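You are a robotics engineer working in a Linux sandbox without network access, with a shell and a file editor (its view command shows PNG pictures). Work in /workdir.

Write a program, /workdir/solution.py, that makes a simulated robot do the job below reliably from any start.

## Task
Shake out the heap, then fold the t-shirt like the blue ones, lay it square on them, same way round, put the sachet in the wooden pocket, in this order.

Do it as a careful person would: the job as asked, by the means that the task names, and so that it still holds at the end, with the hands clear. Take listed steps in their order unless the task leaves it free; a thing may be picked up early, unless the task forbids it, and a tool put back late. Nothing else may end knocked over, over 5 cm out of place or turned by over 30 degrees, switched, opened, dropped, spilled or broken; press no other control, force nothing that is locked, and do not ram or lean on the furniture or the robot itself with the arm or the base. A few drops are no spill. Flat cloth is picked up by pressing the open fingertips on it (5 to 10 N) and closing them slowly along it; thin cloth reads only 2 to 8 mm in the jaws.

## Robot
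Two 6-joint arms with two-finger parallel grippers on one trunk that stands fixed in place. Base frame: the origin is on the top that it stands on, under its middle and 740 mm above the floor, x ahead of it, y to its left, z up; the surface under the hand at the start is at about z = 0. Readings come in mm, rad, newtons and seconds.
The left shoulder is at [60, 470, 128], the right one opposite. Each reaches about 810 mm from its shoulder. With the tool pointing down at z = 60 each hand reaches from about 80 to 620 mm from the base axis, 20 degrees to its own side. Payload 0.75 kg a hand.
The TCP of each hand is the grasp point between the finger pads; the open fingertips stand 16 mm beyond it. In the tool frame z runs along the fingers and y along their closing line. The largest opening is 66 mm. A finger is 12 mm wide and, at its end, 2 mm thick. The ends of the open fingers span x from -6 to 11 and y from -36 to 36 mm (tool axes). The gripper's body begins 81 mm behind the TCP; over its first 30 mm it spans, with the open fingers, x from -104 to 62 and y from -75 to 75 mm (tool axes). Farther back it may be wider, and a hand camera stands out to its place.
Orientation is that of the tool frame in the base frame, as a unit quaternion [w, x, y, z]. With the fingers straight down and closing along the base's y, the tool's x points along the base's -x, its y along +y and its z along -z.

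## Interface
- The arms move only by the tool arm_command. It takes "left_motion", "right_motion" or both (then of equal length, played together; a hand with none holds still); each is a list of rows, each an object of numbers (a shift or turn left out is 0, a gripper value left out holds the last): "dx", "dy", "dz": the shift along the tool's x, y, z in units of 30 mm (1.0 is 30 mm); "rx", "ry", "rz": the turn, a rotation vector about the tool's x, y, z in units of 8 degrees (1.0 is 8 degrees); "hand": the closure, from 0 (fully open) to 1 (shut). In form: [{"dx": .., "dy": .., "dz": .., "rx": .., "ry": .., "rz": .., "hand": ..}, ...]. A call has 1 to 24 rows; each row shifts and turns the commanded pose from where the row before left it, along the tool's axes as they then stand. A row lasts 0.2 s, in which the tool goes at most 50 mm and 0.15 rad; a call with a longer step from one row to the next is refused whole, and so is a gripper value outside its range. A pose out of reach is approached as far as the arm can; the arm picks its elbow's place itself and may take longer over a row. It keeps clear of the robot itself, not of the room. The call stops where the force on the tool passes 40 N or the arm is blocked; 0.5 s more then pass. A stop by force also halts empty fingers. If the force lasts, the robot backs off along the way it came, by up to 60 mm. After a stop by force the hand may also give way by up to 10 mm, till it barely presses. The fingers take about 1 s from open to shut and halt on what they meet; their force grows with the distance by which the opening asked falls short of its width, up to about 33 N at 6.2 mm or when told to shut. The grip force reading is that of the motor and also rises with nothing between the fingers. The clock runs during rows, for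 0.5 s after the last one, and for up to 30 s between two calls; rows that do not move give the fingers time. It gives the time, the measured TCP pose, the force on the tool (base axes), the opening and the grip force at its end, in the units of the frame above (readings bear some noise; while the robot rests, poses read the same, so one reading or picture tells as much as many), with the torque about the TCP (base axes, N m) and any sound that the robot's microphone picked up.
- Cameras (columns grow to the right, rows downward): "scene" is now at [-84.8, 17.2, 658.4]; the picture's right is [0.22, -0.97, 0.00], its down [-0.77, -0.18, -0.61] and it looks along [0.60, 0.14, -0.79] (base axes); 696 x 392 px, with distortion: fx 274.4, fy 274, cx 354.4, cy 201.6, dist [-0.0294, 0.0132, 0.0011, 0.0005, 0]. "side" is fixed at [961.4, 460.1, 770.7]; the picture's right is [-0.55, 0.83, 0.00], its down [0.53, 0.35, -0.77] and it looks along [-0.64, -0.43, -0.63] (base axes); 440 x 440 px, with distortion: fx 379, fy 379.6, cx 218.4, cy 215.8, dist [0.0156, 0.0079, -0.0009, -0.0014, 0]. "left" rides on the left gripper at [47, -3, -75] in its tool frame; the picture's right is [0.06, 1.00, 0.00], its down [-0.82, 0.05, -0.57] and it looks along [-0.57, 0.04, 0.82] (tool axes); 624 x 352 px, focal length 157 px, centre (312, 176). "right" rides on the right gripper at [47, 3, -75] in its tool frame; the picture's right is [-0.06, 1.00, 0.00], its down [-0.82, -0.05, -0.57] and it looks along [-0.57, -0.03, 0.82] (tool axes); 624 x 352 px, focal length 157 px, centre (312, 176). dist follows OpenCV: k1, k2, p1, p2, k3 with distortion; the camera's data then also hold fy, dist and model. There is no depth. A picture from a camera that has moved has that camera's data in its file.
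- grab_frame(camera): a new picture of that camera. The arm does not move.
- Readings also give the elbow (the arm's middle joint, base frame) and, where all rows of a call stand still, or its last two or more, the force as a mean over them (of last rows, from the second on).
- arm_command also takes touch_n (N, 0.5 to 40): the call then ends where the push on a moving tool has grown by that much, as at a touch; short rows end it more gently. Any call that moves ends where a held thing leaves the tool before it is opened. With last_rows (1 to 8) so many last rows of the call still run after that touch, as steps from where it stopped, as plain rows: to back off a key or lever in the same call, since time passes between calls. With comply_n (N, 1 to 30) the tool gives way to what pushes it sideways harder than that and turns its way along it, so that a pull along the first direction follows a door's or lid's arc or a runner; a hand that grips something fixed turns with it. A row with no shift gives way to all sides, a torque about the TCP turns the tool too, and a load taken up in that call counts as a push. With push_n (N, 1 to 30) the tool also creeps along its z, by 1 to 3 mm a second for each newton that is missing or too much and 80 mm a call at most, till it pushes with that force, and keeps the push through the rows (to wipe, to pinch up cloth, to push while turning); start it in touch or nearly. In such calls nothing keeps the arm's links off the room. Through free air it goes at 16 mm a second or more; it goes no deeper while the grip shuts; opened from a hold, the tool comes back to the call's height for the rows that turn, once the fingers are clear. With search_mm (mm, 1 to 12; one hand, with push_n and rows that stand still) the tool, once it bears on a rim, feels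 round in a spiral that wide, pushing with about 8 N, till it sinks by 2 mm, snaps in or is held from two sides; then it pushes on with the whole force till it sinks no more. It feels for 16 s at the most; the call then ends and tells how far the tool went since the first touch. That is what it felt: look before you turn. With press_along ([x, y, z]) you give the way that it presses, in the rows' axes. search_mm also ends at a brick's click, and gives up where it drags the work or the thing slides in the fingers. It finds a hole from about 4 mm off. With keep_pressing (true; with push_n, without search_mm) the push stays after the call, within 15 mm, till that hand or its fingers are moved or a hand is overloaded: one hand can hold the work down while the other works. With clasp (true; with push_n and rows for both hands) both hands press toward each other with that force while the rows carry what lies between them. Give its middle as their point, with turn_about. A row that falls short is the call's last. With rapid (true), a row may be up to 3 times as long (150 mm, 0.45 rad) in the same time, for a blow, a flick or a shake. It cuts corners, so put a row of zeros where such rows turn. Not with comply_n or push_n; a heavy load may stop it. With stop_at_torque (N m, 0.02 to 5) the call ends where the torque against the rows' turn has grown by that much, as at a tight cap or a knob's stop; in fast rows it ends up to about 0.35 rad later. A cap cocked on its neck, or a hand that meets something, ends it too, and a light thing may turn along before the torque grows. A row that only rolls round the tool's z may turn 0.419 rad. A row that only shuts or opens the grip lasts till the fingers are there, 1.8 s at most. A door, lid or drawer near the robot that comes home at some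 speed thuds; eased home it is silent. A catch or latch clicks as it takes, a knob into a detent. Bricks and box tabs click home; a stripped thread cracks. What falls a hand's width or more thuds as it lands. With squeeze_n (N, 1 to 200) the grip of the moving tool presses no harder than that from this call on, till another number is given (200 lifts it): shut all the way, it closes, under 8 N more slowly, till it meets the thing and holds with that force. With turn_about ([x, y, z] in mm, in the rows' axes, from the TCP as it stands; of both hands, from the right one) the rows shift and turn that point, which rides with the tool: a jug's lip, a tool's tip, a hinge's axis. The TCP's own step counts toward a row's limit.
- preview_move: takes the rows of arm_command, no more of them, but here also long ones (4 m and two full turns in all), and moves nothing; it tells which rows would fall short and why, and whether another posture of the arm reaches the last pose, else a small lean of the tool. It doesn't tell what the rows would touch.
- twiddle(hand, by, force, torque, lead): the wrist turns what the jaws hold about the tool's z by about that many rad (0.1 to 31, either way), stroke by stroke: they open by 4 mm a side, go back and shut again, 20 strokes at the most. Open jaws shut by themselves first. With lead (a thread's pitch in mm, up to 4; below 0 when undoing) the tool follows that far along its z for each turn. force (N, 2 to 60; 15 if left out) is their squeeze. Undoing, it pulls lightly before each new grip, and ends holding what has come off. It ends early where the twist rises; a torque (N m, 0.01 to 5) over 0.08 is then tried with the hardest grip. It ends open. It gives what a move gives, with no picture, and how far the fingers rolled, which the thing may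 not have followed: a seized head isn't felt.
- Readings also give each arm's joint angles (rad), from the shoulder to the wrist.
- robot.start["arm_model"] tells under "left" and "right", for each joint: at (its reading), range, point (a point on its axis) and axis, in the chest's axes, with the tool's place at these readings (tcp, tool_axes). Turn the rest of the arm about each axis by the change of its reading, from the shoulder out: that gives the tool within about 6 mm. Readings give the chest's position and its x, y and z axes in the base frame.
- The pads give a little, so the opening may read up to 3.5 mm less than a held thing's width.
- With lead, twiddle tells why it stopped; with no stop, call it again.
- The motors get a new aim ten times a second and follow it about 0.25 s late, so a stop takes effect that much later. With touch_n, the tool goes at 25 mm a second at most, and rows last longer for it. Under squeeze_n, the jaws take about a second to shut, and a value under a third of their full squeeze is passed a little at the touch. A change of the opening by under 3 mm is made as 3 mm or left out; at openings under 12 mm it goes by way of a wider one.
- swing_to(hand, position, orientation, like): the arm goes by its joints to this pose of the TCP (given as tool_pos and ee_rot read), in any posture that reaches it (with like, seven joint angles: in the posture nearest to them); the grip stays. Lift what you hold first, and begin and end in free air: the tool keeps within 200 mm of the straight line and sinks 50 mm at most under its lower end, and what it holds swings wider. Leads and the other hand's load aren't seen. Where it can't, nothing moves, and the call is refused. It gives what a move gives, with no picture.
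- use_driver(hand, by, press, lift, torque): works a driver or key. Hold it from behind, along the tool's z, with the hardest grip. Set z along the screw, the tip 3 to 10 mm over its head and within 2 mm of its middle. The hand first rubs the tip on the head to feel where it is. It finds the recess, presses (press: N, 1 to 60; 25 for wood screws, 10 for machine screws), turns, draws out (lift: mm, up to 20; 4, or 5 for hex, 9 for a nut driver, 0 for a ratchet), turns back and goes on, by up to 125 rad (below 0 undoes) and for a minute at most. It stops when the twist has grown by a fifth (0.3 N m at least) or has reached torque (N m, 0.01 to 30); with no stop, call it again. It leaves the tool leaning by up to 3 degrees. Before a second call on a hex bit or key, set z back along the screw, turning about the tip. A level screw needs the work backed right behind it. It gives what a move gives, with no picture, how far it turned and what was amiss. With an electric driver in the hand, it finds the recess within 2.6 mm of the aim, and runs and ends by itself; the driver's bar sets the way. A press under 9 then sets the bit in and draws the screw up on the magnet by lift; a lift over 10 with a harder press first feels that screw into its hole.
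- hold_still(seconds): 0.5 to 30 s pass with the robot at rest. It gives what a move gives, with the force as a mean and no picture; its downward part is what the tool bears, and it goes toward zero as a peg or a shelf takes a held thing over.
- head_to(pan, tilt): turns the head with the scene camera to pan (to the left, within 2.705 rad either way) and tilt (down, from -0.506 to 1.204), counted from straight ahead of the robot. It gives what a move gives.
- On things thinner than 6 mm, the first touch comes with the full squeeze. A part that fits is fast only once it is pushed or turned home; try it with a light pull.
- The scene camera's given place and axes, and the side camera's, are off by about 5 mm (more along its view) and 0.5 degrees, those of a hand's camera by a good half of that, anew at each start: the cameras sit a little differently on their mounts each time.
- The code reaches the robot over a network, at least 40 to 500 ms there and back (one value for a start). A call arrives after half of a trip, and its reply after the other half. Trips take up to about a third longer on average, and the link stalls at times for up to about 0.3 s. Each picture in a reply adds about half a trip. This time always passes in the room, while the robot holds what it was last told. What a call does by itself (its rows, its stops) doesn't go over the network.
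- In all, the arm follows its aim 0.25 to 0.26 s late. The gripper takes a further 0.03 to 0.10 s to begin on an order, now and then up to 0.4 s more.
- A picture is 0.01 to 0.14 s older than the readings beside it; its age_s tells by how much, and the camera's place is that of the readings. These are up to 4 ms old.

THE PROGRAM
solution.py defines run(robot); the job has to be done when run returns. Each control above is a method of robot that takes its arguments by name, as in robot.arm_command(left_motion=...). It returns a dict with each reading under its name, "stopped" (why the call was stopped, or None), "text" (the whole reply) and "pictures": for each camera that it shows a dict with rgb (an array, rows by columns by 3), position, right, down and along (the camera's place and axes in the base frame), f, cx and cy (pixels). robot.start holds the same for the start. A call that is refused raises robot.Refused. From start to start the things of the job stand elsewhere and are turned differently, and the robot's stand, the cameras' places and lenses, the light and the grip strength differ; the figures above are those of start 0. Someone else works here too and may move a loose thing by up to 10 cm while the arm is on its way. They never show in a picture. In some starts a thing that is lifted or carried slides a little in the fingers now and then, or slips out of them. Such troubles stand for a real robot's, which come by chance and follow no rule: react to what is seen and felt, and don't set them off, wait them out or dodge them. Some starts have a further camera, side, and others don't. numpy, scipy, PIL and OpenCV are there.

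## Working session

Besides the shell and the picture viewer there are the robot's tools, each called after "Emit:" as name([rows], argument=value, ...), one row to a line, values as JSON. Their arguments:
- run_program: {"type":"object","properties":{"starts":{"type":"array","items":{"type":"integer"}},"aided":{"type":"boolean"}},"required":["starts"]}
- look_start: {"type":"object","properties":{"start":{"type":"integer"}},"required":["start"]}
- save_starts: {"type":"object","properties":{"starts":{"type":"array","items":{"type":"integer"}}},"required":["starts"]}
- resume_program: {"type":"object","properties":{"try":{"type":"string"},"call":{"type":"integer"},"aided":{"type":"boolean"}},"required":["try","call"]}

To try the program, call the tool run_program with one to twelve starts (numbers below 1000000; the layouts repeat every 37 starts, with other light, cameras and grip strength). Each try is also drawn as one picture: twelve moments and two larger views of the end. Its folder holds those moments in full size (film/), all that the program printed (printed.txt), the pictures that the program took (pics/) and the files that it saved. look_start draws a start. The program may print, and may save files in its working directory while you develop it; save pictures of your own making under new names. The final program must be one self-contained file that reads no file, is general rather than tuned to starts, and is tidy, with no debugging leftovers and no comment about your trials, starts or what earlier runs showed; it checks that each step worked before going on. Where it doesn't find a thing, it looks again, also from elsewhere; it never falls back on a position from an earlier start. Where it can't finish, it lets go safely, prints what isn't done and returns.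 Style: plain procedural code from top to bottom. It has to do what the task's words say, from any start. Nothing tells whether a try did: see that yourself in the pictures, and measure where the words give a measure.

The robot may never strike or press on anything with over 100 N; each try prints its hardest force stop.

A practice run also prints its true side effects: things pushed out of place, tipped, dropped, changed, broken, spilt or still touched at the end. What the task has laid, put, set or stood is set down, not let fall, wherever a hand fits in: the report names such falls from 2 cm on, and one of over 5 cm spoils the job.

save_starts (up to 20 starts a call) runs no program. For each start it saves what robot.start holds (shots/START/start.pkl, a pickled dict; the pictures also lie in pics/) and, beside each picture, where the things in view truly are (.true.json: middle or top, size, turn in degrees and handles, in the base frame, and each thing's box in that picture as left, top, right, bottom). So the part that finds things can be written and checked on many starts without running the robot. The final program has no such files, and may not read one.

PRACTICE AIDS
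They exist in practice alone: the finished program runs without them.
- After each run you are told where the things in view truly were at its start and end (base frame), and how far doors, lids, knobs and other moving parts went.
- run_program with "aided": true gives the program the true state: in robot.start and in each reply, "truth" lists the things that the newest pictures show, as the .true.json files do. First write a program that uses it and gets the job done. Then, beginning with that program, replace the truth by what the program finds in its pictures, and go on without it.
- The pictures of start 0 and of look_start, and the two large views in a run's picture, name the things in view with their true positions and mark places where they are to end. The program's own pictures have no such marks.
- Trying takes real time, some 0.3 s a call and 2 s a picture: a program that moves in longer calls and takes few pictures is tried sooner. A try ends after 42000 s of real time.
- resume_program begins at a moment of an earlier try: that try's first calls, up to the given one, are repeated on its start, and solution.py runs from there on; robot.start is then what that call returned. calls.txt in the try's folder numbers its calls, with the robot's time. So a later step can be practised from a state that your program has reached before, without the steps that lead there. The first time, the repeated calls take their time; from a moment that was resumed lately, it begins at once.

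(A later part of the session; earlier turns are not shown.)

```bash
cd /workdir && cat src/b_vision.py
```

```text
# Pictures, seen from above

def picture(camera):
    return S['robot'].grab_frame(camera=camera)['pictures'][camera]


def project(cam, points):
    d = points - cam['position']
    depth = d @ cam['along']
    x, y = d @ cam['right'] / depth, d @ cam['down'] / depth
    k1, k2, p1, p2, k3 = cam.get('dist', [0] * 5)
    r2 = x * x + y * y
    gain = 1 + r2 * (k1 + r2 * (k2 + r2 * k3))
    u = cam['cx'] + cam['f'] * (x * gain + 2 * p1 * x * y + p2 * (r2 + 2 * x * x))
    v = cam['cy'] + cam.get('fy', cam['f']) * (y * gain + p1 * (r2 + 2 * y * y) + 2 * p2 * x * y)
    return np.where((depth > 0.3 * norm(d, axis=-1))[..., None], np.stack([u, v], -1), -9).astype(np.float32)


def plan_view(cam, z):
    rgb = cv2.GaussianBlur(cam['rgb'].astype(np.float32), (0, 0), 0.6)
    return cv2.remap(rgb, project(cam, on_level(GRID, z)), None, cv2.INTER_LINEAR)


def table_grey(cam):
    """The colour that this picture gives the grey table."""
    if 'grey' not in cam:
        rgb = plan_view(cam, 0)[(np.abs(GRID[..., 0] - 300) < 220) & (np.abs(GRID[..., 1]) < 520)]
        rgb = rgb[(rgb.min(1) > 45) & (rgb.max(1) < 1.35 * rgb.min(1))]
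        enough = len(rgb) > 200
        cam['grey'] = np.median(rgb[rgb[:, 1] >= np.percentile(rgb[:, 1], 35)], 0) if enough else vec(150, 150, 145)
    return cam['grey']


def sort_colours(cam, rgb):
    level = np.log(rgb / table_grey(cam) + 0.02)
    rg, gb, light = level[..., 0] - level[..., 1], level[..., 1] - level[..., 2], np.exp(level.max(-1))
    return {'yellow': (light > 0.16) & (gb > 0.24) & (gb > 2.15 * rg),
            'red': (light > 0.16) & (rg > 0.42) & (gb < 1.2 * rg),
            'purple': (light > 0.16) & (rg > 0.05) & (gb < -0.07) & (rg - gb > 0.17),
            'wood': (light > 0.3) & (rg > 0.07) & (gb > 0.08) & (gb <= 2.15 * rg),
            'blue': (light > 0.3) & (rg < -0.075) & (rg + gb < -0.17),
            'grey': (light > 0.33) & (np.abs(rg + 0.01) < 0.1) & (np.abs(gb) < 0.17),
            'seen': ~grown(light <= 0.03, 4)}


def colours(cam, z):
    """A mask on the grid for each colour, for things at the height z."""
    return sort_colours(cam, plan_view(cam, z))


def hand_picture(hand):
    """A picture from a hand's camera with its own fingers blacked out."""
    cam = picture(hand)
    row, column = np.indices(cam['rgb'].shape[:2])
    between = np.abs(column - cam['cx']) < 0.77 * opening(hand) - 9 + 0.25 * (row - 143)
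    cam['rgb'] = np.maximum(cam['rgb'], 1) * ((row < 134) | (between & (row < 260)))[..., None]
    return cam


# Masks on the grid

def cells(points):
    return (points[..., :2] - ORIGIN) / CELL


def sample(image, points):
    c = cells(points)
    return ndimage.map_coordinates(image.astype(np.float32), [c[..., 1], c[..., 0]], order=1)


def disc(mm):
    return cv2.getStructuringElement(cv2.MORPH_ELLIPSE, (2 * round(mm / CELL) + 1,) * 2)


def grown(mask, mm):
    return cv2.dilate(mask.astype(np.uint8), disc(mm)) > 0


def bridged(mask, mm):
    return cv2.morphologyEx(mask.astype(np.uint8), cv2.MORPH_CLOSE, disc(mm)) > 0


def solid_part(mask, mm):
    return cv2.morphologyEx(mask.astype(np.uint8), cv2.MORPH_OPEN, disc(mm)) > 0


def around(xy, mm):
    return norm(GRID - xy[:2], axis=-1) < mm


def clearance(mask):
    """The distance from the mask, below zero inside it."""
    outside, inside = ndimage.distance_transform_edt(~mask), ndimage.distance_transform_edt(mask)
    return (outside - inside + np.where(mask, 0.5, -0.5)) * CELL


def blob(mask, least_area, bridge=3):
    """The largest patch of the mask, or None if it is too small."""
    labels, count = ndimage.label(solid_part(bridged(mask, bridge), 4))
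    sizes = np.bincount(labels.ravel())[1:]
    if count == 0 or sizes.max() * CELL ** 2 < least_area:
        return None
    return ndimage.binary_fill_holes(labels == 1 + sizes.argmax())


def outline(mask, step=3.):
    """Evenly spaced points round the mask, anticlockwise."""
    contour = max(cv2.findContours(mask.astype(np.uint8), cv2.RETR_EXTERNAL, cv2.CHAIN_APPROX_NONE)[0], key=len)
    ring = contour[:, 0] * CELL + ORIGIN
    if cv2.contourArea(ring.astype(np.float32), True) < 0:
        ring = ring[::-1]
    ring = ndimage.gaussian_filter1d(ring, 1.2, axis=0, mode='wrap')
    ring = np.vstack([ring, ring[:1]])
    walked = np.r_[0, np.cumsum(norm(np.diff(ring, axis=0), axis=1))]
    return np.column_stack([np.interp(np.arange(0, walked[-1], step), walked, ring[:, k]) for k in (0, 1)])


def free_edge(mask, hidden, gap=7):
    """The points of an outline that do not border on what may hide more of the thing."""
    edge = outline(mask)
    return edge[sample(grown(hidden, gap), edge) < 0.5]


# Finding the table, the board, the pile and the sachet

def prism(corners, bottom, top):
    return np.array([(u, s * v, z) for u, v in corners for s in (-1, 1) for z in (bottom, top)], float)


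def fit_solid(cam, edge, z, solid, guesses, spread=3.):
    """The frame in which a convex solid, as the camera draws it on level z, has that edge; and the error."""
    eye = cam['position']

    def misfit(frame):
        drawn = eye[:2] + (place(solid, frame) - eye[:2]) * (z - eye[2]) / (solid[:, 2:] - eye[2])
        hull = drawn[cv2.convexHull(drawn.astype(np.float32), returnPoints=False)[:, 0]]
        sides = np.roll(hull, -1, 0) - hull
        normals = np.c_[sides[:, 1], -sides[:, 0]] / norm(sides, axis=1)[:, None]
        return (edge @ normals.T - (hull * normals).sum(1)).max(1)

    fits = [optimize.least_squares(misfit, guess, loss='cauchy', f_scale=spread, max_nfev=30) for guess in guesses]
    best = min(fits, key=lambda fit: fit.cost)
    return best.x, np.median(np.abs(best.fun))


def find_table(cam):
    c = colours(cam, 0)
    arms = (GRID[..., 0] < 240) & (np.abs(GRID[..., 1]) > 380)
    top = bridged((c['grey'] | c['yellow']) & ~arms, 4)
    main = blob(solid_part(top, 20), 100000)
    if main is None:
        return None
    pile = blob(c['blue'] & grown(main, 260), 15000)
    if pile is not None:
        main |= grown(pile, 110) & solid_part(top, 10) & (GRID[..., 0] < GRID[main][:, 0].max())
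    hull = cv2.convexHull(cells(GRID[main]).round().astype(np.int32))
    return cv2.fillConvexPoly(np.zeros(main.shape, np.uint8), hull, 1) > 0


def find_board(cam, near=None, top='blue'):
    """The board's frame: the middle of its pocket and the heading from there to the pile, whose top has that colour."""
    c = colours(cam, 4)
    wood = c['wood'] & c['seen'] & grown(S['table'], 6)
    if near is None:
        pile = blob(c[top] & grown(S['table'], 60), 15000)
        wood = None if pile is None else blob(wood & around(GRID[pile].mean(0), 300), 3500, 5)
        if wood is None:
            return None
        pocket = GRID[np.unravel_index(clearance(wood).argmin(), wood.shape)]
        near = vec(*pocket, heading(GRID[pile].mean(0) - pocket))
    else:
        wood = blob(wood & around(place((70, 0), near), 290), 3000, 5)
        if wood is None:
            return None
    edge = free_edge(wood, solid_part(c['blue'] | c['yellow'] | c['purple'], 5) | ~c['seen'])
    edge = edge[sample(grown(solid_part(c['grey'], 3), 10), edge) > 0.5]
    if len(edge) < 40:
        return None
    solid = prism([(BOARD_MIDDLE + s * BOARD[0] / 2, BOARD[1] / 2) for s in (-1, 1)], 0, BOARD_TOP)
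    board, error = fit_solid(cam, edge, 4, solid, [near + (0, 0, turn) for turn in (-15, 0, 15)], 2.)
    return board if error < 3 and abs(board[2] - near[2]) < 40 else None


def match_board(cam, near, side):
    """The frame close to near in which the board's edges, at the pocket and on one side, part wood from table."""
    rgb = cv2.GaussianBlur(cam['rgb'].astype(np.float32), (0, 0), 1.)
    warmth = np.log((rgb[..., 0] + 6) / (rgb[..., 2] + 6))
    seen = cv2.erode((cam['rgb'].max(-1) > 0).astype(np.uint8), np.ones((7, 7)))
    end = [(BOARD_MIDDLE - BOARD[0] / 2, s * v, -1, 0) for s in (-1, 1) for v in range(72, 112, 4)]
    flank = [(u, side * BOARD[1] / 2, 0, side) for u in range(-36, 64, 5)]
    marks, normals = np.hsplit(np.array(end + flank, float), 2)
    level = np.where(((to_frame(cam['position'], near) - marks) * normals).sum(1) > 0, 1., BOARD_TOP)
    shifts = np.stack(np.meshgrid(*[np.arange(-30, 31, 1.5)] * 2), -1).reshape(-1, 2)
    best = (-np.inf,)
    for turn in np.arange(-7.5, 8, 1.5):
        step, visible = 0, 1
        for depth in (-4.5, -1.5, 1.5, 4.5):
            points = shifts[:, None] + place(marks + depth * normals, near + (0, 0, turn))
            pixels = project(cam, np.dstack([points, np.broadcast_to(level, points.shape[:2])]))
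            step = step - np.sign(depth) * cv2.remap(warmth, pixels, None, cv2.INTER_LINEAR) / 2
            visible = visible * cv2.remap(seen, pixels, None, cv2.INTER_NEAREST)
        votes = np.tanh(step / 0.35) * visible
        score = votes.sum(1) - 0.002 * (shifts ** 2).sum(1) - 0.02 * turn ** 2
        i = score.argmax()
        if score[i] > best[0]:
            best = score[i], near + (*shifts[i], turn), min(votes[i, :len(end)].sum(), votes[i, len(end):].sum())
    return best[1] if best[2] > 3.5 else None


def find_pile(cam, board):
    """The pile's frame: its middle and the heading from its collars to its far end."""
    usual = vec(*place((PILE_MIDDLE, -2), board), board[2])
    c = colours(cam, 42)
    blue = blob(c['blue'] & around(usual, 230), 25000)
    if blue is None:
        return None
    solid = prism([(110, 78), (100, 89), (-88, 90), (-112, 48)], 40, 43)
    pile, error = fit_solid(cam, free_edge(blue, ~c['seen']), 42, solid, [usual])
    return pile if error < 4 and norm(pile[:2] - usual[:2]) > 20 else usual


def find_sachet(cam, room):
    c = colours(cam, 11)
    patch = blob(c['purple'] & c['seen'] & room, 700, 9)
    edge = [] if patch is None else free_edge(patch, ~c['seen'], 3)
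    if len(edge) < 25:
        return None
    guesses = [vec(*GRID[patch].mean(0), turn) for turn in (0, 45, 90, 135)]
    sachet, error = fit_solid(cam, edge, 11, prism([(-31, 20), (31, 20)], 4, 19), guesses)
    return sachet if error < 4 else None


# Finding and measuring the shirt

def find_shirt(cam, z=4):
    c = colours(cam, z)
    yellow = c['yellow'] & grown(S['table'], 10)
    return blob(yellow | (c['red'] & ~c['wood'] & grown(yellow, 8) & S['table']), 8000)


def shows_print(cam, shirt):
    return (solid_part(colours(cam, 6)['red'], 2) & ~grown(~shirt, 8)).sum() * CELL ** 2 > 250


def far_ends(cam, shirt):
    """The two ends of the heap, the left one first; lengths along the line of sight are partly its height."""
    edge = outline(shirt, 4.)
    sight = unit(edge.mean(0) - cam['position'][:2])
    d = edge[:, None] - edge
    length = np.hypot(0.8 * d @ sight, d @ perp(sight)) * (d[..., 1] > 0.7 * np.abs(d[..., 0]))
    return edge[list(np.unravel_index(length.argmax(), length.shape))]


def corners(edge, arm=11):
    back, ahead = np.roll(edge, arm, 0) - edge, np.roll(edge, -arm, 0) - edge
    angle = np.degrees(np.arctan2(ahead[:, 0] * back[:, 1] - ahead[:, 1] * back[:, 0], (ahead * back).sum(1))) % 360
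    return np.flatnonzero((angle == ndimage.minimum_filter1d(angle, arm, mode='wrap')) & (angle < 140))


def find_hem(shirt):
    """The misfit and the two corners of what looks most like the hem; the shirt lies left of the way between them."""
    edge = outline(shirt)
    found, best, steps = corners(edge), (np.inf, None), np.arange(5, 45)
    for i in found:
        for j in found:
            width, count = norm(edge[j] - edge[i]), (j - i) % len(edge)
            if not 215 < width < 350 or 3 * count > 1.45 * width:
                continue
            across = unit(edge[j] - edge[i])
            bow = np.abs((np.roll(edge, -i, 0)[:count] - edge[i]) @ perp(across)).mean()
            lean = sum(np.abs((edge[(k + sign * steps) % len(edge)] - edge[k]) @ across).mean()
                       for k, sign in ((i, -1), (j, 1)))
            misfit = abs(width - SHIRT_WIDTH + 4) / 20 + bow / 5 + lean / 16
            if misfit < best[0]:
                best = misfit, edge[[i, j]]
    return best


def half_outline(shirt, frame, hand):
    """The outline in a frame, with v counted toward this hand's side."""
    return to_frame(outline(shirt, 2.), frame) * (1, SIDE[hand])


def reach_at(edge, u):
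    """How far out such an outline goes at u."""
    return edge[np.abs(edge[:, 0] - u) < 5, 1].max(initial=0)


def side_line(edge, first, last):
    """Offset and slope of the outer edge between two values of u."""
    us = np.arange(first, last, 8.)
    vs = np.array([reach_at(edge, u) for u in us])
    return optimize.least_squares(lambda line: line[0] + line[1] * us - vs, [np.median(vs), 0], loss='soft_l1',
                                  f_scale=2., x_scale=[1, 0.01]).x


def centred(shirt, frame, first, last):
    """The frame moved onto the line midway between the shirt's sides, and the width there."""
    left, right = (side_line(half_outline(shirt, frame, hand), first, last) for hand in HANDS)
    offset, slope = (left - right) / 2
    width = (left + right) @ (1, (first + last) / 2)
    return vec(*place((0, offset), frame), frame[2] + np.degrees(np.arctan(slope))), width


def ends_at(shirt, frame, v, within):
    """Where the shirt begins and ends along the frame, in a band about v."""
    inside = to_frame(GRID[shirt], frame)
    us = inside[np.abs(inside[:, 1] - v) < within, 0]
    insist(len(us) == 0 and 'the t-shirt has left its place')
    return us.min(), us.max()


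def flat_frame(shirt, hem):
    """The frame at the middle of the hem if the shirt lies flat and straight before the robot, else None."""
    frame = vec(*hem.mean(0), heading(perp(hem[1] - hem[0])))
    for _ in range(2):
        frame, width = centred(shirt, frame, 25, 215)
    body = [(u, v) for u in range(15, 400, 6) for v in range(-140, 141, 7) if u < 400 - 0.4 * max(abs(v) - 55, 0)]
    covered = sample(shirt, place(body, frame)).mean()
    log('   frame', np.round(frame, 1), 'width', round(width), 'cover', round(float(covered), 3))  #dev
    in_reach = 70 < frame[0] < 200 and abs(frame[1]) < 160 and abs(frame[2]) < 20
    return frame if covered > 0.93 and 285 < width < 335 and in_reach else None


def folded_frame(shirt, near):
    """The frame at the middle of the folded shirt, headed about as near is, and half the shirt's length and width."""
    frame, width = centred(shirt, vec(*GRID[shirt].mean(0), near[2]), -70, 90)
    first, last = ends_at(shirt, frame, 0, 70)
    return vec(*place(((first + last) / 2, 0), frame), frame[2]), vec(last - first, width) / 2


def off_pile(cam, pile, half):
    """How far the folded shirt lies off the pile, going by its far left corner, which the hands do not hide."""
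    shirt = find_shirt(cam, PILE_TOP + 14)
    insist(shirt is None and 'the t-shirt has left its place')
    corner = ends_at(shirt, pile, 50, 20)[1], side_line(half_outline(shirt, pile, 'left'), -25, 92) @ (1, 20)
    return np.clip(corner - half, -35, 35)


def edge_along(c, p, out, span):
    """How far from p the yellow ends on the line along out, or None."""
    steps = np.arange(-span, span, 1.)
    line = p + steps[:, None] * out
    yellow, seen = (np.mean([sample(c[name], line + k * perp(out)) for k in (-4, 0, 4)], 0)
                    for name in ('yellow', 'seen'))
    score = np.cumsum((yellow - 0.5) * seen)
    i = score.argmax()
    return steps[i] if score[i] > 1.5 and score[i] - score[-1] > 1.5 else None


def match_shirt(hand, c, shirt, target):
    """Learn by how much this hand's camera puts the shirt, around target, off the scene camera's."""
    def window(image, middle, size):
        i, j = cells(middle).round().astype(int)
        return np.pad(image.astype(np.float32), size)[j:j + 2 * size + 1, i:i + 2 * size + 1]

    def squares(size):
        k = (np.arange(-size, size + 1, dtype=np.float32) * CELL) ** 2
        return k[:, None] + k

    size, leeway, expected = 55, 14, target + S['offset'][hand]
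    weight = window(c['seen'], expected, size) * np.exp(-squares(size) / 5000)
    yellow = window(c['yellow'], expected, size)
    miss = cv2.matchTemplate(window(shirt, target, size + leeway), weight * (1 - 2 * yellow), cv2.TM_CCORR)
    miss += (weight * yellow).sum()
    row, column = np.unravel_index((miss + 0.12 * squares(leeway)).argmin(), miss.shape)
    log('   match', hand, S['offset'][hand] - vec(column - leeway, row - leeway) * CELL, 'miss', round(float(miss[row, column] / weight.sum()), 3))  #dev
    insist(miss[row, column] > 0.15 * weight.sum() and 'the t-shirt is not where it was seen')
    S['offset'][hand] = S['offset'][hand] - vec(column - leeway, row - leeway) * CELL
    S['offsets'][hand].append(S['offset'][hand])


def usual_offset(hands=HANDS):
    """How far these hands have on average found things from where the scene camera puts them."""
    return np.mean([np.mean(S['offsets'][hand] or [vec(0, 0)], 0) for hand in hands], 0)


# Looking for things

def search(name, find):
    """The scene picture and what find makes of it; the head and the empty arms move until it shows the thing."""
    for view, arms in (((0, 1.0), None), ((0.4, 0.9), None), ((-0.4, 0.9), None), ((0, 0.85), (330, 560)),
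                       ((0.4, 1.1), None), ((-0.4, 1.1), (260, 300))):
        if arms:
            park(HANDS, *arms)
        if view != S['view']:
            S['view'], S['reading'] = view, S['robot'].head_to(pan=view[0], tilt=view[1])
        cam = picture('scene')
        found = find(cam)
        if found is not None:
            return cam, found
        log('   not found', name, view)  #dev
    raise RuntimeError(f'the {name} is not to be seen')


def look_at_shirt():
    return search('t-shirt', find_shirt)[1]


def look_at_board():
    def find(cam):
        boards = (find_board(cam, near, top) for near, top in ((S['board'], 'blue'), (None, 'blue'), (None, 'yellow')))
        return next((board for board in boards if board is not None), None)

    S['board'] = search('board', find)[1]
    return S['board']
```

```bash
cd /workdir && cat dev/rs.py; cat runs/022_start3/log.txt; python3 dev/rs.py runs/022_start3 && ls runs/022_start3/pics | head -50
```

```text
"""rs.py runs..: side pictures and pile-frame top views of a resumed transfer"""
import sys,re,glob; sys.path.insert(0,'/workdir/dev'); sys.path.insert(0,'/workdir')
from tv import load
import numpy as np, cv2, os, solution as m, sheet
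H=sheet.H=int(os.environ.get('H',375))
def view(c,fr,z,n=150):
    S=2*n/H; uu,vv=np.meshgrid(n-S*np.arange(H),n-S*np.arange(H),indexing='ij')
    im=cv2.remap(c['rgb'],m.project(c,m.on_level(m.place(np.stack([uu,vv],-1),fr),z)),None,cv2.INTER_CUBIC)[:,:,::-1].copy()
    for v in(-94,94): im[::5,int((n+v)/S)]=(255,0,0)
    for u in(-114,114): im[int((n+u)/S),::5]=(255,0,0)
    return im
ims=[]; n=int(os.environ.get('N',5))
for r in sys.argv[1:]:
    L=open(r+'/log.txt').read(); pile=np.array(re.findall(r'hang pile \[([^\]]*)\]',L)[-1].split(),float)
    sd=[f for f in sorted(glob.glob(r+'/pics/*_side.png')) if '000_' not in f][-int(os.environ.get('K',9)):]; sc=sorted(glob.glob(r+'/pics/*_scene.png'))
    ims+=[sheet.tile(f) for f in sd]; os.environ['RAW']='1'; ims+=[sheet.tile(f) for f in sc[-4:-2] if os.environ.get('SC')]; ims+=[view(load(f),pile,64) for f in sc[-2:]]
    while len(ims)%n: ims.append(ims[0]*0)
cv2.imwrite('/workdir/view/m.png',np.vstack([np.hstack(ims[i:i+n]) for i in range(0,len(ims),n)]))
layout 12 None
   match left [-12.  -8.] miss 0.026
   edge left 2.0
   match right [-22. -16.] miss 0.026
   edge right -1.0
   lag {'left': array([ 3.5,  1.8, -3.4]), 'right': array([ 4.2,  1.5, -3.7])} F {'left': np.float64(1.7), 'right': np.float64(-0.4)}
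[down] t=146.3
    l tip=[368.4  10.1  11.3] err=[4.2 0.1 4. ] F=[2.6, -2.7, 2.3] w=37.7 g=0.1
    r tip=[ 362.1 -109.1   14.4] err=[5.7 2.9 1.4] F=[1.8, 1.0, 1.7] w=37.4 g=0.1
[down] t=147.3
    l tip=[368.6   8.5   6.8] err=[ 4.3 -1.5 11.1] F=[1.2, -0.8, 3.8] w=37.8 g=0.1
    r tip=[ 362.1 -108.8   11. ] err=[5.7 3.2 6.1] F=[2.3, 0.7, 3.1] w=37.4 g=0.0
[down] t=148.3
    l tip=[369.3   5.8   4.3] err=[ 5.1 -4.3 18.9] F=[1.4, 0.6, 9.7] w=38.1 g=0.7
    r tip=[ 362.4 -107.8    7.6] err=[ 6.1  4.2 10.8] F=[1.2, -0.8, 8.5] w=37.6 g=0.7
[pinch] t=150.3
    l tip=[358.6   2.3   5.8] err=[13.3 -7.2 23.5] F=[9.5, -6.6, 16.7] w=4.8 g=26.8
    r tip=[ 354.2 -106.     7.8] err=[15.2  6.5 15.2] F=[7.7, 2.8, 13.7] w=5.5 g=27.2
   half [113.  91.] frame [279.6 -40.3   1.6] grips {'left': array([84., 56.]), 'right': array([ 84., -56.])}
   lag {'left': array([  1.,   2., -19.]), 'right': array([ 6.,  2., -9.])} w [4.6, 5.2] T 2.4
   lag {'left': array([-0.,  3.,  2.]), 'right': array([  4.,   2., -15.])} w [4.6, 5.2] T -4.1
      truth {'centre': [221.0, -50.0, 194.0], 'corners': [[158.0, -129.0, 134.0], [232.0, -131.0, 241.0], [241.0, 46.0, 85.0], [182.0, 47.0, 118.0]], 'top_z': 300.0, 'own_corners': [[219.0, -94.0, 72.0], [231.0, -15.0, 89.0], [229.0, -65.0, 142.0], [221.0, -109.0, 251.0]], 'lies_open': 0.1, 'neck': [200.0, -54.0, 92.0]}
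   hang pile [363.6 198.2  -8.4] goal [355.2 186.3  -8.4]
   lag {'left': array([ 2., -0., -1.]), 'right': array([ 2., -2., -4.])} w [4.6, 5.1] T -3.6
      truth {'centre': [211.0, 199.0, 189.0], 'corners': [[133.0, 145.0, 145.0], [198.0, 109.0, 85.0], [248.0, 276.0, 64.0], [189.0, 286.0, 108.0]], 'top_z': 299.0, 'own_corners': [[205.0, 144.0, 79.0], [228.0, 238.0, 66.0], [223.0, 184.0, 125.0], [201.0, 151.0, 259.0]], 'lies_open': 0.1, 'neck': [196.0, 172.0, 95.0]}
   lag {'left': array([-5.,  3.,  3.]), 'right': array([-0., -0., -2.])} w [4.6, 5.1] T -4.6
   lag {'left': array([-4., -1.,  5.]), 'right': array([-2., -1., -1.])} w [4.6, 5.1] T -5.9
[set] t=161.9
    l tip=[449.8 223.7  66.5] err=[-3.9 -0.7  4.6] F=[-7.2, 3.0, -0.3] w=4.6 g=27.3
    r tip=[425.5 120.7  64.4] err=[-1.5 -0.6 -1. ] F=[-7.3, -8.8, 0.2] w=5.1 g=27.2
      truth {'centre': [356.0, 189.0, 63.0], 'corners': [[236.0, 109.0, 46.0], [424.0, 99.0, 59.0], [455.0, 247.0, 64.0], [272.0, 305.0, 48.0]], 'top_z': 89.0, 'own_corners': [[234.0, 151.0, 52.0], [261.0, 265.0, 58.0], [295.0, 192.0, 62.0], [408.0, 124.0, 56.0]], 'lies_open': 0.26, 'neck': [254.0, 200.0, 56.0]}
== 166.8 on pile: near far left left right right [ 19. -18.  19. -20.  15. -14.]
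      truth {'centre': [356.0, 189.0, 63.0], 'corners': [[237.0, 110.0, 44.0], [438.0, 104.0, 73.0], [463.0, 242.0, 62.0], [272.0, 306.0, 48.0]], 'top_z': 89.0, 'own_corners': [[233.0, 151.0, 52.0], [261.0, 265.0, 57.0], [294.0, 192.0, 62.0], [406.0, 124.0, 59.0]], 'lies_open': 0.27, 'neck': [253.0, 201.0, 57.0]}
       [{'centre': [458.0, -435.0, 11.0], 'yaw': 1.0, 'tilt': 0}, {'top': [193.0, 220.0, 8.0], 'yaw': 81.0}, {'centre': [368.0, 190.0, 39.0], 'yaw': 82.0, 'tilt': 0}, {'centre': [367.0, 202.0, 18.0], 'yaw': 81.0, 'tilt': 0}]
end 166.8
106_scene.json
106_scene.png
107_scene.json
107_scene.png
109_left.json
109_left.png
110_right.json
110_right.png
117_side.json
117_side.png
119_side.json
119_side.png
121_side.json
121_side.png
122_scene.json
122_scene.png
124_side.json
124_side.png
125_scene.json
125_scene.png
127_side.json
127_side.png
129_side.json
129_side.png
130_scene.json
130_scene.png
132_scene.json
132_scene.png
133_side.json
133_side.png
```

View /workdir/view/m.png

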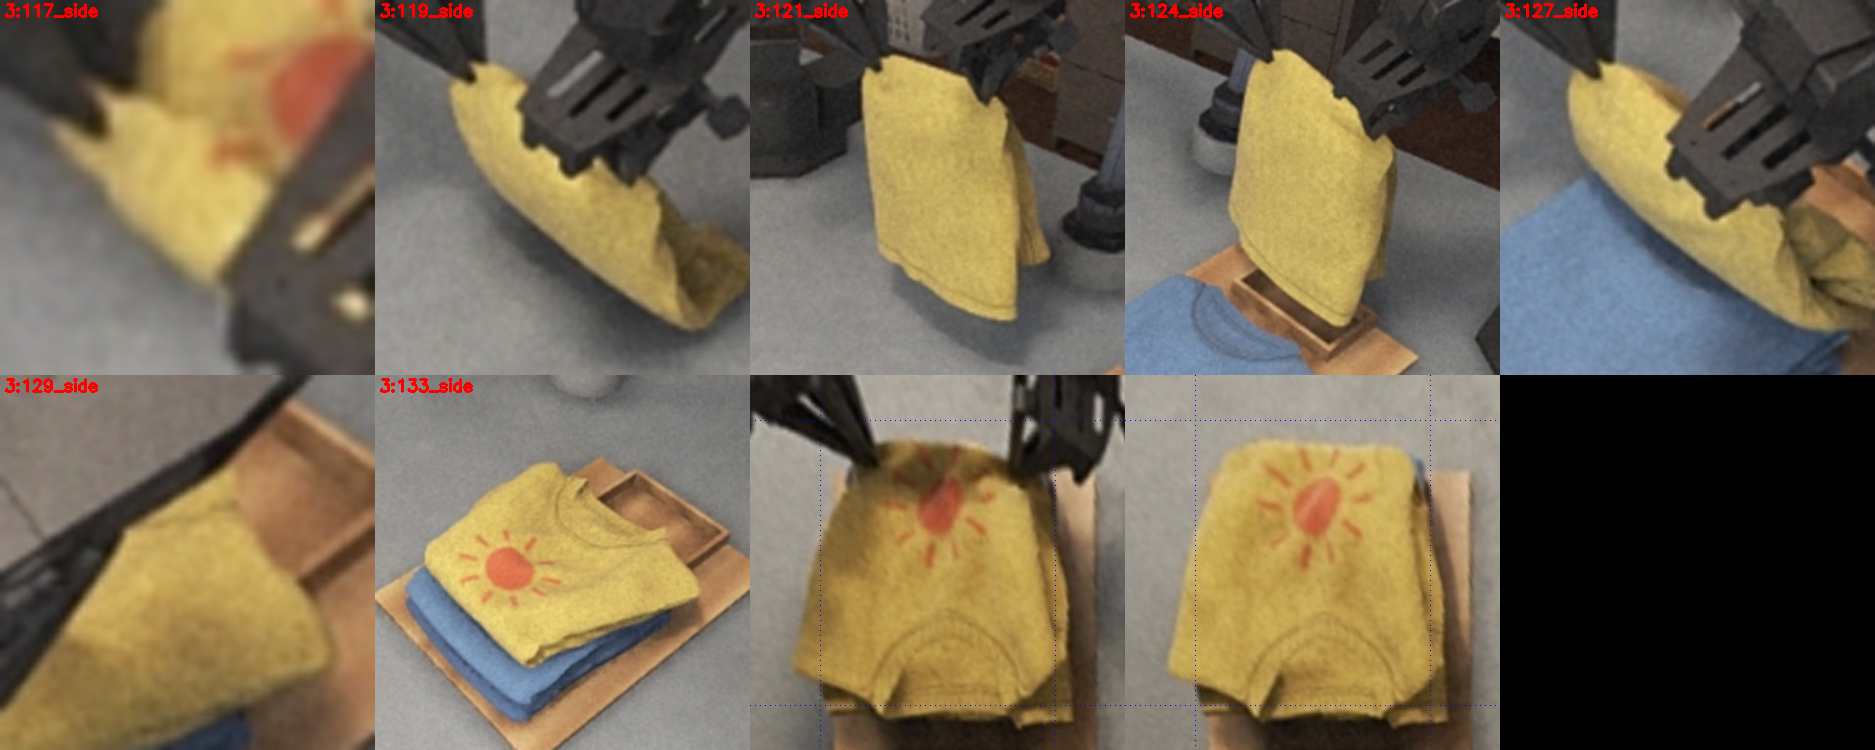

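```bash
cd /workdir && python3 - <<'E'
import glob,os,re,time,collections
B=collections.defaultdict(list)
for d in sorted(glob.glob('runs/*_start*')):
    n=d.split('/')[1][:3]
    try:
        L=open(d+'/calls.txt').read().strip().splitlines()[-1]
    except Exception as e: L=''
    B[n].append((os.path.getmtime(d+'/calls.txt') if L else 0,d.split('start')[1],L[:40]))
prev=None
for n,v in B.items():
    t=[x[0] for x in v]
    print(n,len(v),time.strftime('%d %H:%M',time.gmtime(min(t))),time.strftime('%H:%M',time.gmtime(max(t))),[x[2][:22] for x in v[:3]])
E
grep -h -A0 "strip" runs/021_*/log.txt | cut -c1-260; nproc
```

```text
002 1 01 00:00 00:00 ['']
004 1 01 00:00 00:00 ['12 9.8 s hold_still']
005 1 01 00:00 00:00 ['26 42.0 s grab_frame']
006 4 01 00:00 00:00 ['26 50.2 s grab_frame', '23 53.2 s grab_frame', '24 46.5 s grab_frame']
007 12 01 00:00 00:00 ['70 115.5 s grab_frame', '70 145.6 s grab_frame', '62 97.6 s grab_frame']
008 1 01 00:00 00:00 ['75 115.0 s grab_frame']
009 1 01 00:00 00:00 ['75 111.6 s grab_frame']
010 12 01 00:00 00:00 ['105 133.6 s grab_frame', '111 177.1 s grab_frame', '83 113.9 s grab_frame']
011 4 01 00:00 00:00 ['31 26.4 s grab_frame', '28 20.1 s grab_frame', '20 23.6 s grab_frame']
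012 8 01 00:00 00:00 ['56 94.0 s grab_frame', '54 74.0 s grab_frame', '43 65.3 s grab_frame']
013 8 01 00:00 00:00 ['41 74.3 s grab_frame', '42 69.2 s grab_frame', '108 187.6 s grab_frame']
014 8 01 00:00 00:00 ['69 120.2 s grab_frame', '96 152.4 s grab_frame', '98 171.1 s grab_frame']
015 1 01 00:00 00:00 ['84 137.4 s grab_frame']
016 1 01 00:00 00:00 ['103 155.2 s grab_frame']
017 1 01 00:00 00:00 ['106 158.5 s grab_frame']
018 12 01 00:00 00:00 ['152 247.8 s grab_frame', '140 265.4 s arm_comman', '152 261.7 s arm_comman']
019 1 01 00:00 00:00 ['109 182.8 s grab_frame']
020 12 01 00:00 00:00 ['129 185.8 s arm_comman', '105 186.2 s arm_comman', '115 185.6 s arm_comman']
021 12 01 00:00 00:00 ['143 276.2 s arm_comman', '167 272.9 s grab_frame', '165 271.6 s grab_frame']
022 1 01 00:00 00:00 ['110 167.3 s grab_frame']
023 1 01 00:00 00:00 ['121 180.6 s grab_frame']
== 125.0 strip [136.1 -37.5  -6.6] (np.float64(-9.928088994346652), np.float64(422.34886297059955)) [(20, 87, 86), (60, 87, 88), (100, 89, 86), (140, 88, 89), (180, 87, 89), (220, 87, 88), (260, 88, 87), (300, 89, 87), (340, 91, 90), (380, 87, 91)]
--
== 107.8 strip [130.3 -42.7   0. ] (np.float64(-6.361463854601103), np.float64(429.6943866899656)) [(20, 69, 76), (60, 71, 75), (100, 75, 75), (140, 77, 73), (180, 79, 73), (220, 79, 73), (260, 79, 75), (300, 79, 79), (340, 78, 82), (380, 76, 84)]
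--
== 106.6 strip [130.7 -48.8  -0.7] (np.float64(-13.397758984064009), np.float64(422.66912851293455)) [(20, 87, 81), (60, 83, 84), (100, 84, 86), (140, 85, 83), (180, 85, 85), (220, 84, 85), (260, 84, 84), (300, 85, 84), (340, 85, 85), (380, 85, 84)]
--
== 140.2 strip [134.9 -43.1  -1.4] (np.float64(-8.345836259076346), np.float64(426.1009157111104)) [(20, 84, 80), (60, 83, 81), (100, 81, 82), (140, 79, 83), (180, 81, 84), (220, 83, 84), (260, 84, 82), (300, 85, 83), (340, 84, 84), (380, 85, 82)]
--
== 99.8 strip [127.9 -66.9   0.4] (np.float64(-8.111106049680306), np.float64(430.58631380782145)) [(20, 93, 83), (60, 92, 88), (100, 92, 93), (140, 92, 94), (180, 92, 92), (220, 87, 91), (260, 87, 89), (300, 87, 85), (340, 84, 84), (380, 83, 80)]
--
== 112.8 strip [128.4 -41.1  -3.3] (np.float64(-11.56757022825785), np.float64(421.37387313102096)) [(20, 71, 72), (60, 73, 74), (100, 75, 77), (140, 77, 77), (180, 80, 78), (220, 80, 80), (260, 82, 80), (300, 85, 85), (340, 87, 89), (380, 88, 92)]
--
== 102.8 strip [125.5 -48.7   2.7] (np.float64(-8.527307472744367), np.float64(427.29208724473204)) [(20, 75, 72), (60, 72, 72), (100, 72, 73), (140, 74, 78), (180, 76, 78), (220, 79, 80), (260, 78, 79), (300, 81, 78), (340, 80, 80), (380, 78, 77)]
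--
== 97.6 strip [124.  -53.    0.8] (np.float64(-10.096294868746117), np.float64(436.7270520631659)) [(20, 87, 95), (60, 90, 94), (100, 96, 98), (140, 97, 96), (180, 97, 93), (220, 98, 96), (260, 96, 93), (300, 93, 91), (340, 89, 94), (380, 90, 90)]
--
== 99.1 strip [135.5 -55.1   0.7] (np.float64(-7.677851585286362), np.float64(435.2588513575051)) [(20, 89, 87), (60, 88, 88), (100, 86, 88), (140, 86, 86), (180, 85, 85), (220, 85, 86), (260, 84, 84), (300, 84, 82), (340, 83, 83), (380, 79, 81)]
--
== 108.2 strip [121.3 -60.6   3.3] (np.float64(-7.785116257011904), np.float64(433.1242792376125)) [(20, 94, 79), (60, 87, 87), (100, 85, 90), (140, 86, 89), (180, 87, 88), (220, 88, 88), (260, 89, 85), (300, 90, 87), (340, 89, 89), (380, 85, 90)]
--
== 110.0 strip [ 83.5 -52.   -2. ] (np.float64(-9.988943215944843), np.float64(435.0114868968389)) [(20, 91, 82), (60, 88, 85), (100, 86, 87), (140, 85, 87), (180, 86, 89), (220, 85, 86), (260, 84, 85), (300, 83, 83), (340, 82, 80), (380, 80, 79)]
--
== 121.5 strip [127.9 -18.7  -3.5] (np.float64(-13.908587727044363), np.float64(425.5643102932927)) [(20, 88, 84), (60, 89, 87), (100, 89, 89), (140, 90, 89), (180, 88, 89), (220, 87, 90), (260, 89, 88), (300, 89, 89), (340, 92, 89), (380, 90, 88)]
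2
```

```bash
cd /workdir && for s in 1 3 4 5 6 9 13 15 17 24 29 31; do echo "-- $s"; grep -E "sides|   fold |packet|frame \[" runs/021_start$s/log.txt | head -12 | cut -c1-170; done
```

```text
-- 1
   frame [ 483.6  -43.4 -178.2] width 316 cover 0.817
   frame [136.1 -36.8  -6.4] width 315 cover 1.0
== 72.8 sides waist {'left': array([ 55., 158.]), 'right': array([ 55., 159.])}
   fold left [ 55. 142.] [ 55. 142.] 40
   fold right [ 55. 142.] [ 55. 142.] 40
== 97.2 sides waist {'left': array([55., 87.]), 'right': array([55., 89.])}
== 97.2 sides cuff {'left': array([270., 214.]), 'right': array([268., 214.])}
   fold left [270. 195.] [300. 213.] -45
   fold right [268. 198.] [300. 216.] -48
== 125.0 sides cuff {'left': array([301.,  87.]), 'right': array([325.,  91.])}
== 154.0 packet [217. 218.] [ 28. 260.]
-- 3
   frame [ 472.7  -42.7 -178. ] width 319 cover 0.75
   frame [125.8 -36.8  -1.5] width 316 cover 1.0
== 53.6 sides waist {'left': array([ 55., 159.]), 'right': array([ 55., 158.])}
   fold left [ 55. 143.] [ 55. 143.] 39
   fold right [ 55. 144.] [ 55. 144.] 38
== 75.6 sides waist {'left': array([55., 86.]), 'right': array([55., 92.])}
== 75.6 sides cuff {'left': array([257., 204.]), 'right': array([282., 191.])}
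   fold left [257. 187.] [300. 215.] -47
   fold right [282. 170.] [300. 211.] -43
== 102.8 sides cuff {'left': array([307.,  91.]), 'right': array([238.,  73.])}
== 127.5 packet [224. 223.] [ 42. 267.]
-- 4
   frame [ 478.8  -56.5 -178.1] width 323 cover 0.819
   frame [135.4 -50.5   0.8] width 316 cover 1.0
== 52.5 sides waist {'left': array([ 55., 158.]), 'right': array([ 55., 158.])}
   fold left [ 55. 142.] [ 55. 142.] 40
   fold right [ 55. 143.] [ 55. 143.] 39
== 74.1 sides waist {'left': array([55., 90.]), 'right': array([55., 94.])}
== 74.1 sides cuff {'left': array([277., 218.]), 'right': array([273., 221.])}
   fold left [277. 200.] [300. 214.] -46
   fold right [273. 200.] [300. 211.] -43
== 99.1 sides cuff {'left': array([279.,  78.]), 'right': array([273.,  88.])}
== 121.8 packet [220. 226.] [ 40. 273.]
   frame [ 470.7 -136.2  146. ] width 363 cover 0.788
-- 5
   frame [478.4 -48.4 182.4] width 321 cover 0.776
   frame [121.5 -47.8  -1. ] width 317 cover 1.0
== 59.6 sides waist {'left': array([ 55., 159.]), 'right': array([ 55., 159.])}
   fold left [ 55. 143.] [ 55. 143.] 39
   fold right [ 55. 145.] [ 55. 145.] 37
== 81.6 sides waist {'left': array([55., 91.]), 'right': array([55., 97.])}
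== 81.6 sides cuff {'left': array([270., 214.]), 'right': array([277., 225.])}
   fold left [270. 198.] [300. 216.] -48
   fold right [277. 203.] [300. 210.] -42
== 108.2 sides cuff {'left': array([312.,  99.]), 'right': array([233.,  83.])}
== 127.7 packet [216. 223.] [ 45. 271.]
-- 6
   frame [504.6 -61.6 180. ] width 323 cover 0.815
   frame [ 84.6 -36.7  -4. ] width 315 cover 1.0
== 57.0 sides waist {'left': array([ 55., 157.]), 'right': array([ 55., 159.])}
   fold left [ 55. 141.] [ 55. 141.] 41
   fold right [ 55. 142.] [ 55. 142.] 40
== 80.0 sides waist {'left': array([55., 82.]), 'right': array([55., 98.])}
== 80.0 sides cuff {'left': array([267., 217.]), 'right': array([323., 184.])}
   fold left [267. 198.] [300. 213.] -45
   fold right [323. 166.] [323. 178.] -10
== 110.0 sides cuff {'left': array([284.,  79.]), 'right': array([234.,  93.])}
== 132.2 packet [210. 228.] [ 48. 278.]
-- 9
   frame [ 484.4  -47.9 -176.5] width 321 cover 0.764
   frame [128.3 -11.6  -3.4] width 325 cover 1.0
== 66.8 sides waist {'left': array([ 55., 163.]), 'right': array([ 55., 164.])}
   fold left [ 55. 147.] [ 55. 147.] 35
   fold right [ 55. 148.] [ 55. 148.] 34
== 92.7 sides waist {'left': array([55., 82.]), 'right': array([55., 94.])}
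== 92.7 sides cuff {'left': array([264., 221.]), 'right': array([272., 220.])}
   fold left [264. 202.] [300. 213.] -45
   fold right [272. 199.] [300. 211.] -43
== 121.5 sides cuff {'left': array([301.,  82.]), 'right': array([284.,  96.])}
== 148.8 packet [217. 218.] [ 48. 270.]
-- 13
   frame [ 462.7  -34.6 -177.6] width 318 cover 0.776
   frame [130.  -32.5   2.1] width 314 cover 1.0
== 59.5 sides waist {'left': array([ 55., 157.]), 'right': array([ 55., 157.])}
   fold left [ 55. 143.] [ 55. 143.] 39
   fold right [ 55. 141.] [ 55. 141.] 41
== 82.1 sides waist {'left': array([55., 90.]), 'right': array([55., 93.])}
== 82.1 sides cuff {'left': array([257., 176.]), 'right': array([255., 212.])}
   fold left [257. 158.] [300. 214.] -46
   fold right [255. 190.] [300. 210.] -42
== 107.8 sides cuff {'left': array([260.,  59.]), 'right': array([325., 104.])}
== 134.4 packet [218. 220.] [ 42. 270.]
-- 15
   frame [ 472.1  -34.6 -175.6] width 321 cover 0.763
   frame [131.5 -32.6  -2.7] width 313 cover 1.0
== 56.1 sides waist {'left': array([ 55., 156.]), 'right': array([ 55., 157.])}
   fold left [ 55. 140.] [ 55. 140.] 42
   fold right [ 55. 141.] [ 55. 141.] 41
== 82.3 sides waist {'left': array([55., 84.]), 'right': array([55., 98.])}
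== 82.3 sides cuff {'left': array([266., 221.]), 'right': array([280., 221.])}
   fold left [266. 203.] [300. 214.] -46
   fold right [280. 198.] [300. 209.] -41
== 106.6 sides cuff {'left': array([317.,  80.]), 'right': array([266.,  91.])}
== 130.3 packet [210. 218.] [ 34. 259.]
-- 17
   frame [ 468.6  -31.7 -174.4] width 318 cover 0.776
   frame [134.7 -52.1  -1.6] width 305 cover 1.0
== 81.0 sides waist {'left': array([ 55., 154.]), 'right': array([ 55., 153.])}
   fold left [ 55. 139.] [ 55. 139.] 43
   fold right [ 55. 139.] [ 55. 139.] 43
== 106.5 sides waist {'left': array([55., 92.]), 'right': array([55., 92.])}
== 106.5 sides cuff {'left': array([262., 208.]), 'right': array([275., 191.])}
   fold left [262. 186.] [300. 210.] -42
   fold right [275. 172.] [300. 213.] -45
== 140.2 sides cuff {'left': array([283.,  94.]), 'right': array([285.,  72.])}
== 163.8 packet [216. 222.] [ 26. 250.]
-- 24
   frame [ 499.7  -45.5 -175.9] width 320 cover 0.718
   frame [128.  -57.2  -0.8] width 311 cover 1.0
== 52.4 sides waist {'left': array([ 55., 156.]), 'right': array([ 55., 156.])}
   fold left [ 55. 140.] [ 55. 140.] 42
   fold right [ 55. 140.] [ 55. 140.] 42
== 74.9 sides waist {'left': array([55., 96.]), 'right': array([55., 94.])}
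== 74.9 sides cuff {'left': array([275., 216.]), 'right': array([315., 183.])}
   fold left [275. 195.] [300. 211.] -43
   fold right [315. 165.] [315. 177.] -9
== 99.8 sides cuff {'left': array([284.,  83.]), 'right': array([233.,  96.])}
== 123.7 packet [218. 222.] [ 38. 265.]
-- 29
   frame [ 468.2  -29.5 -175.3] width 321 cover 0.721
   frame [128.4 -40.6  -4.1] width 313 cover 1.0
== 61.9 sides waist {'left': array([ 55., 157.]), 'right': array([ 55., 158.])}
   fold left [ 55. 141.] [ 55. 141.] 41
   fold right [ 55. 141.] [ 55. 141.] 41
== 85.7 sides waist {'left': array([55., 91.]), 'right': array([55., 97.])}
== 85.7 sides cuff {'left': array([248., 203.]), 'right': array([266., 203.])}
   fold left [248. 183.] [300. 212.] -44
   fold right [266. 182.] [300. 211.] -43
== 112.8 sides cuff {'left': array([325.,  91.]), 'right': array([325.,  84.])}
== 139.1 packet [227. 232.] [ 16. 257.]
-- 31
   frame [ 502.4  -52.1 -176.4] width 324 cover 0.825
   frame [124.  -52.2  -0.5] width 316 cover 1.0
== 51.5 sides waist {'left': array([ 55., 157.]), 'right': array([ 55., 158.])}
   fold left [ 55. 141.] [ 55. 141.] 41
   fold right [ 55. 142.] [ 55. 142.] 40
== 72.7 sides waist {'left': array([55., 89.]), 'right': array([55., 97.])}
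== 72.7 sides cuff {'left': array([277., 218.]), 'right': array([283., 224.])}
   fold left [277. 199.] [300. 213.] -45
   fold right [283. 202.] [300. 210.] -42
== 97.6 sides cuff {'left': array([240., 102.]), 'right': array([227.,  92.])}
== 113.1 packet [420. 430.] [ 38. 480.]
== 139.0 packet [228. 212.] [ 24. 264.]
```

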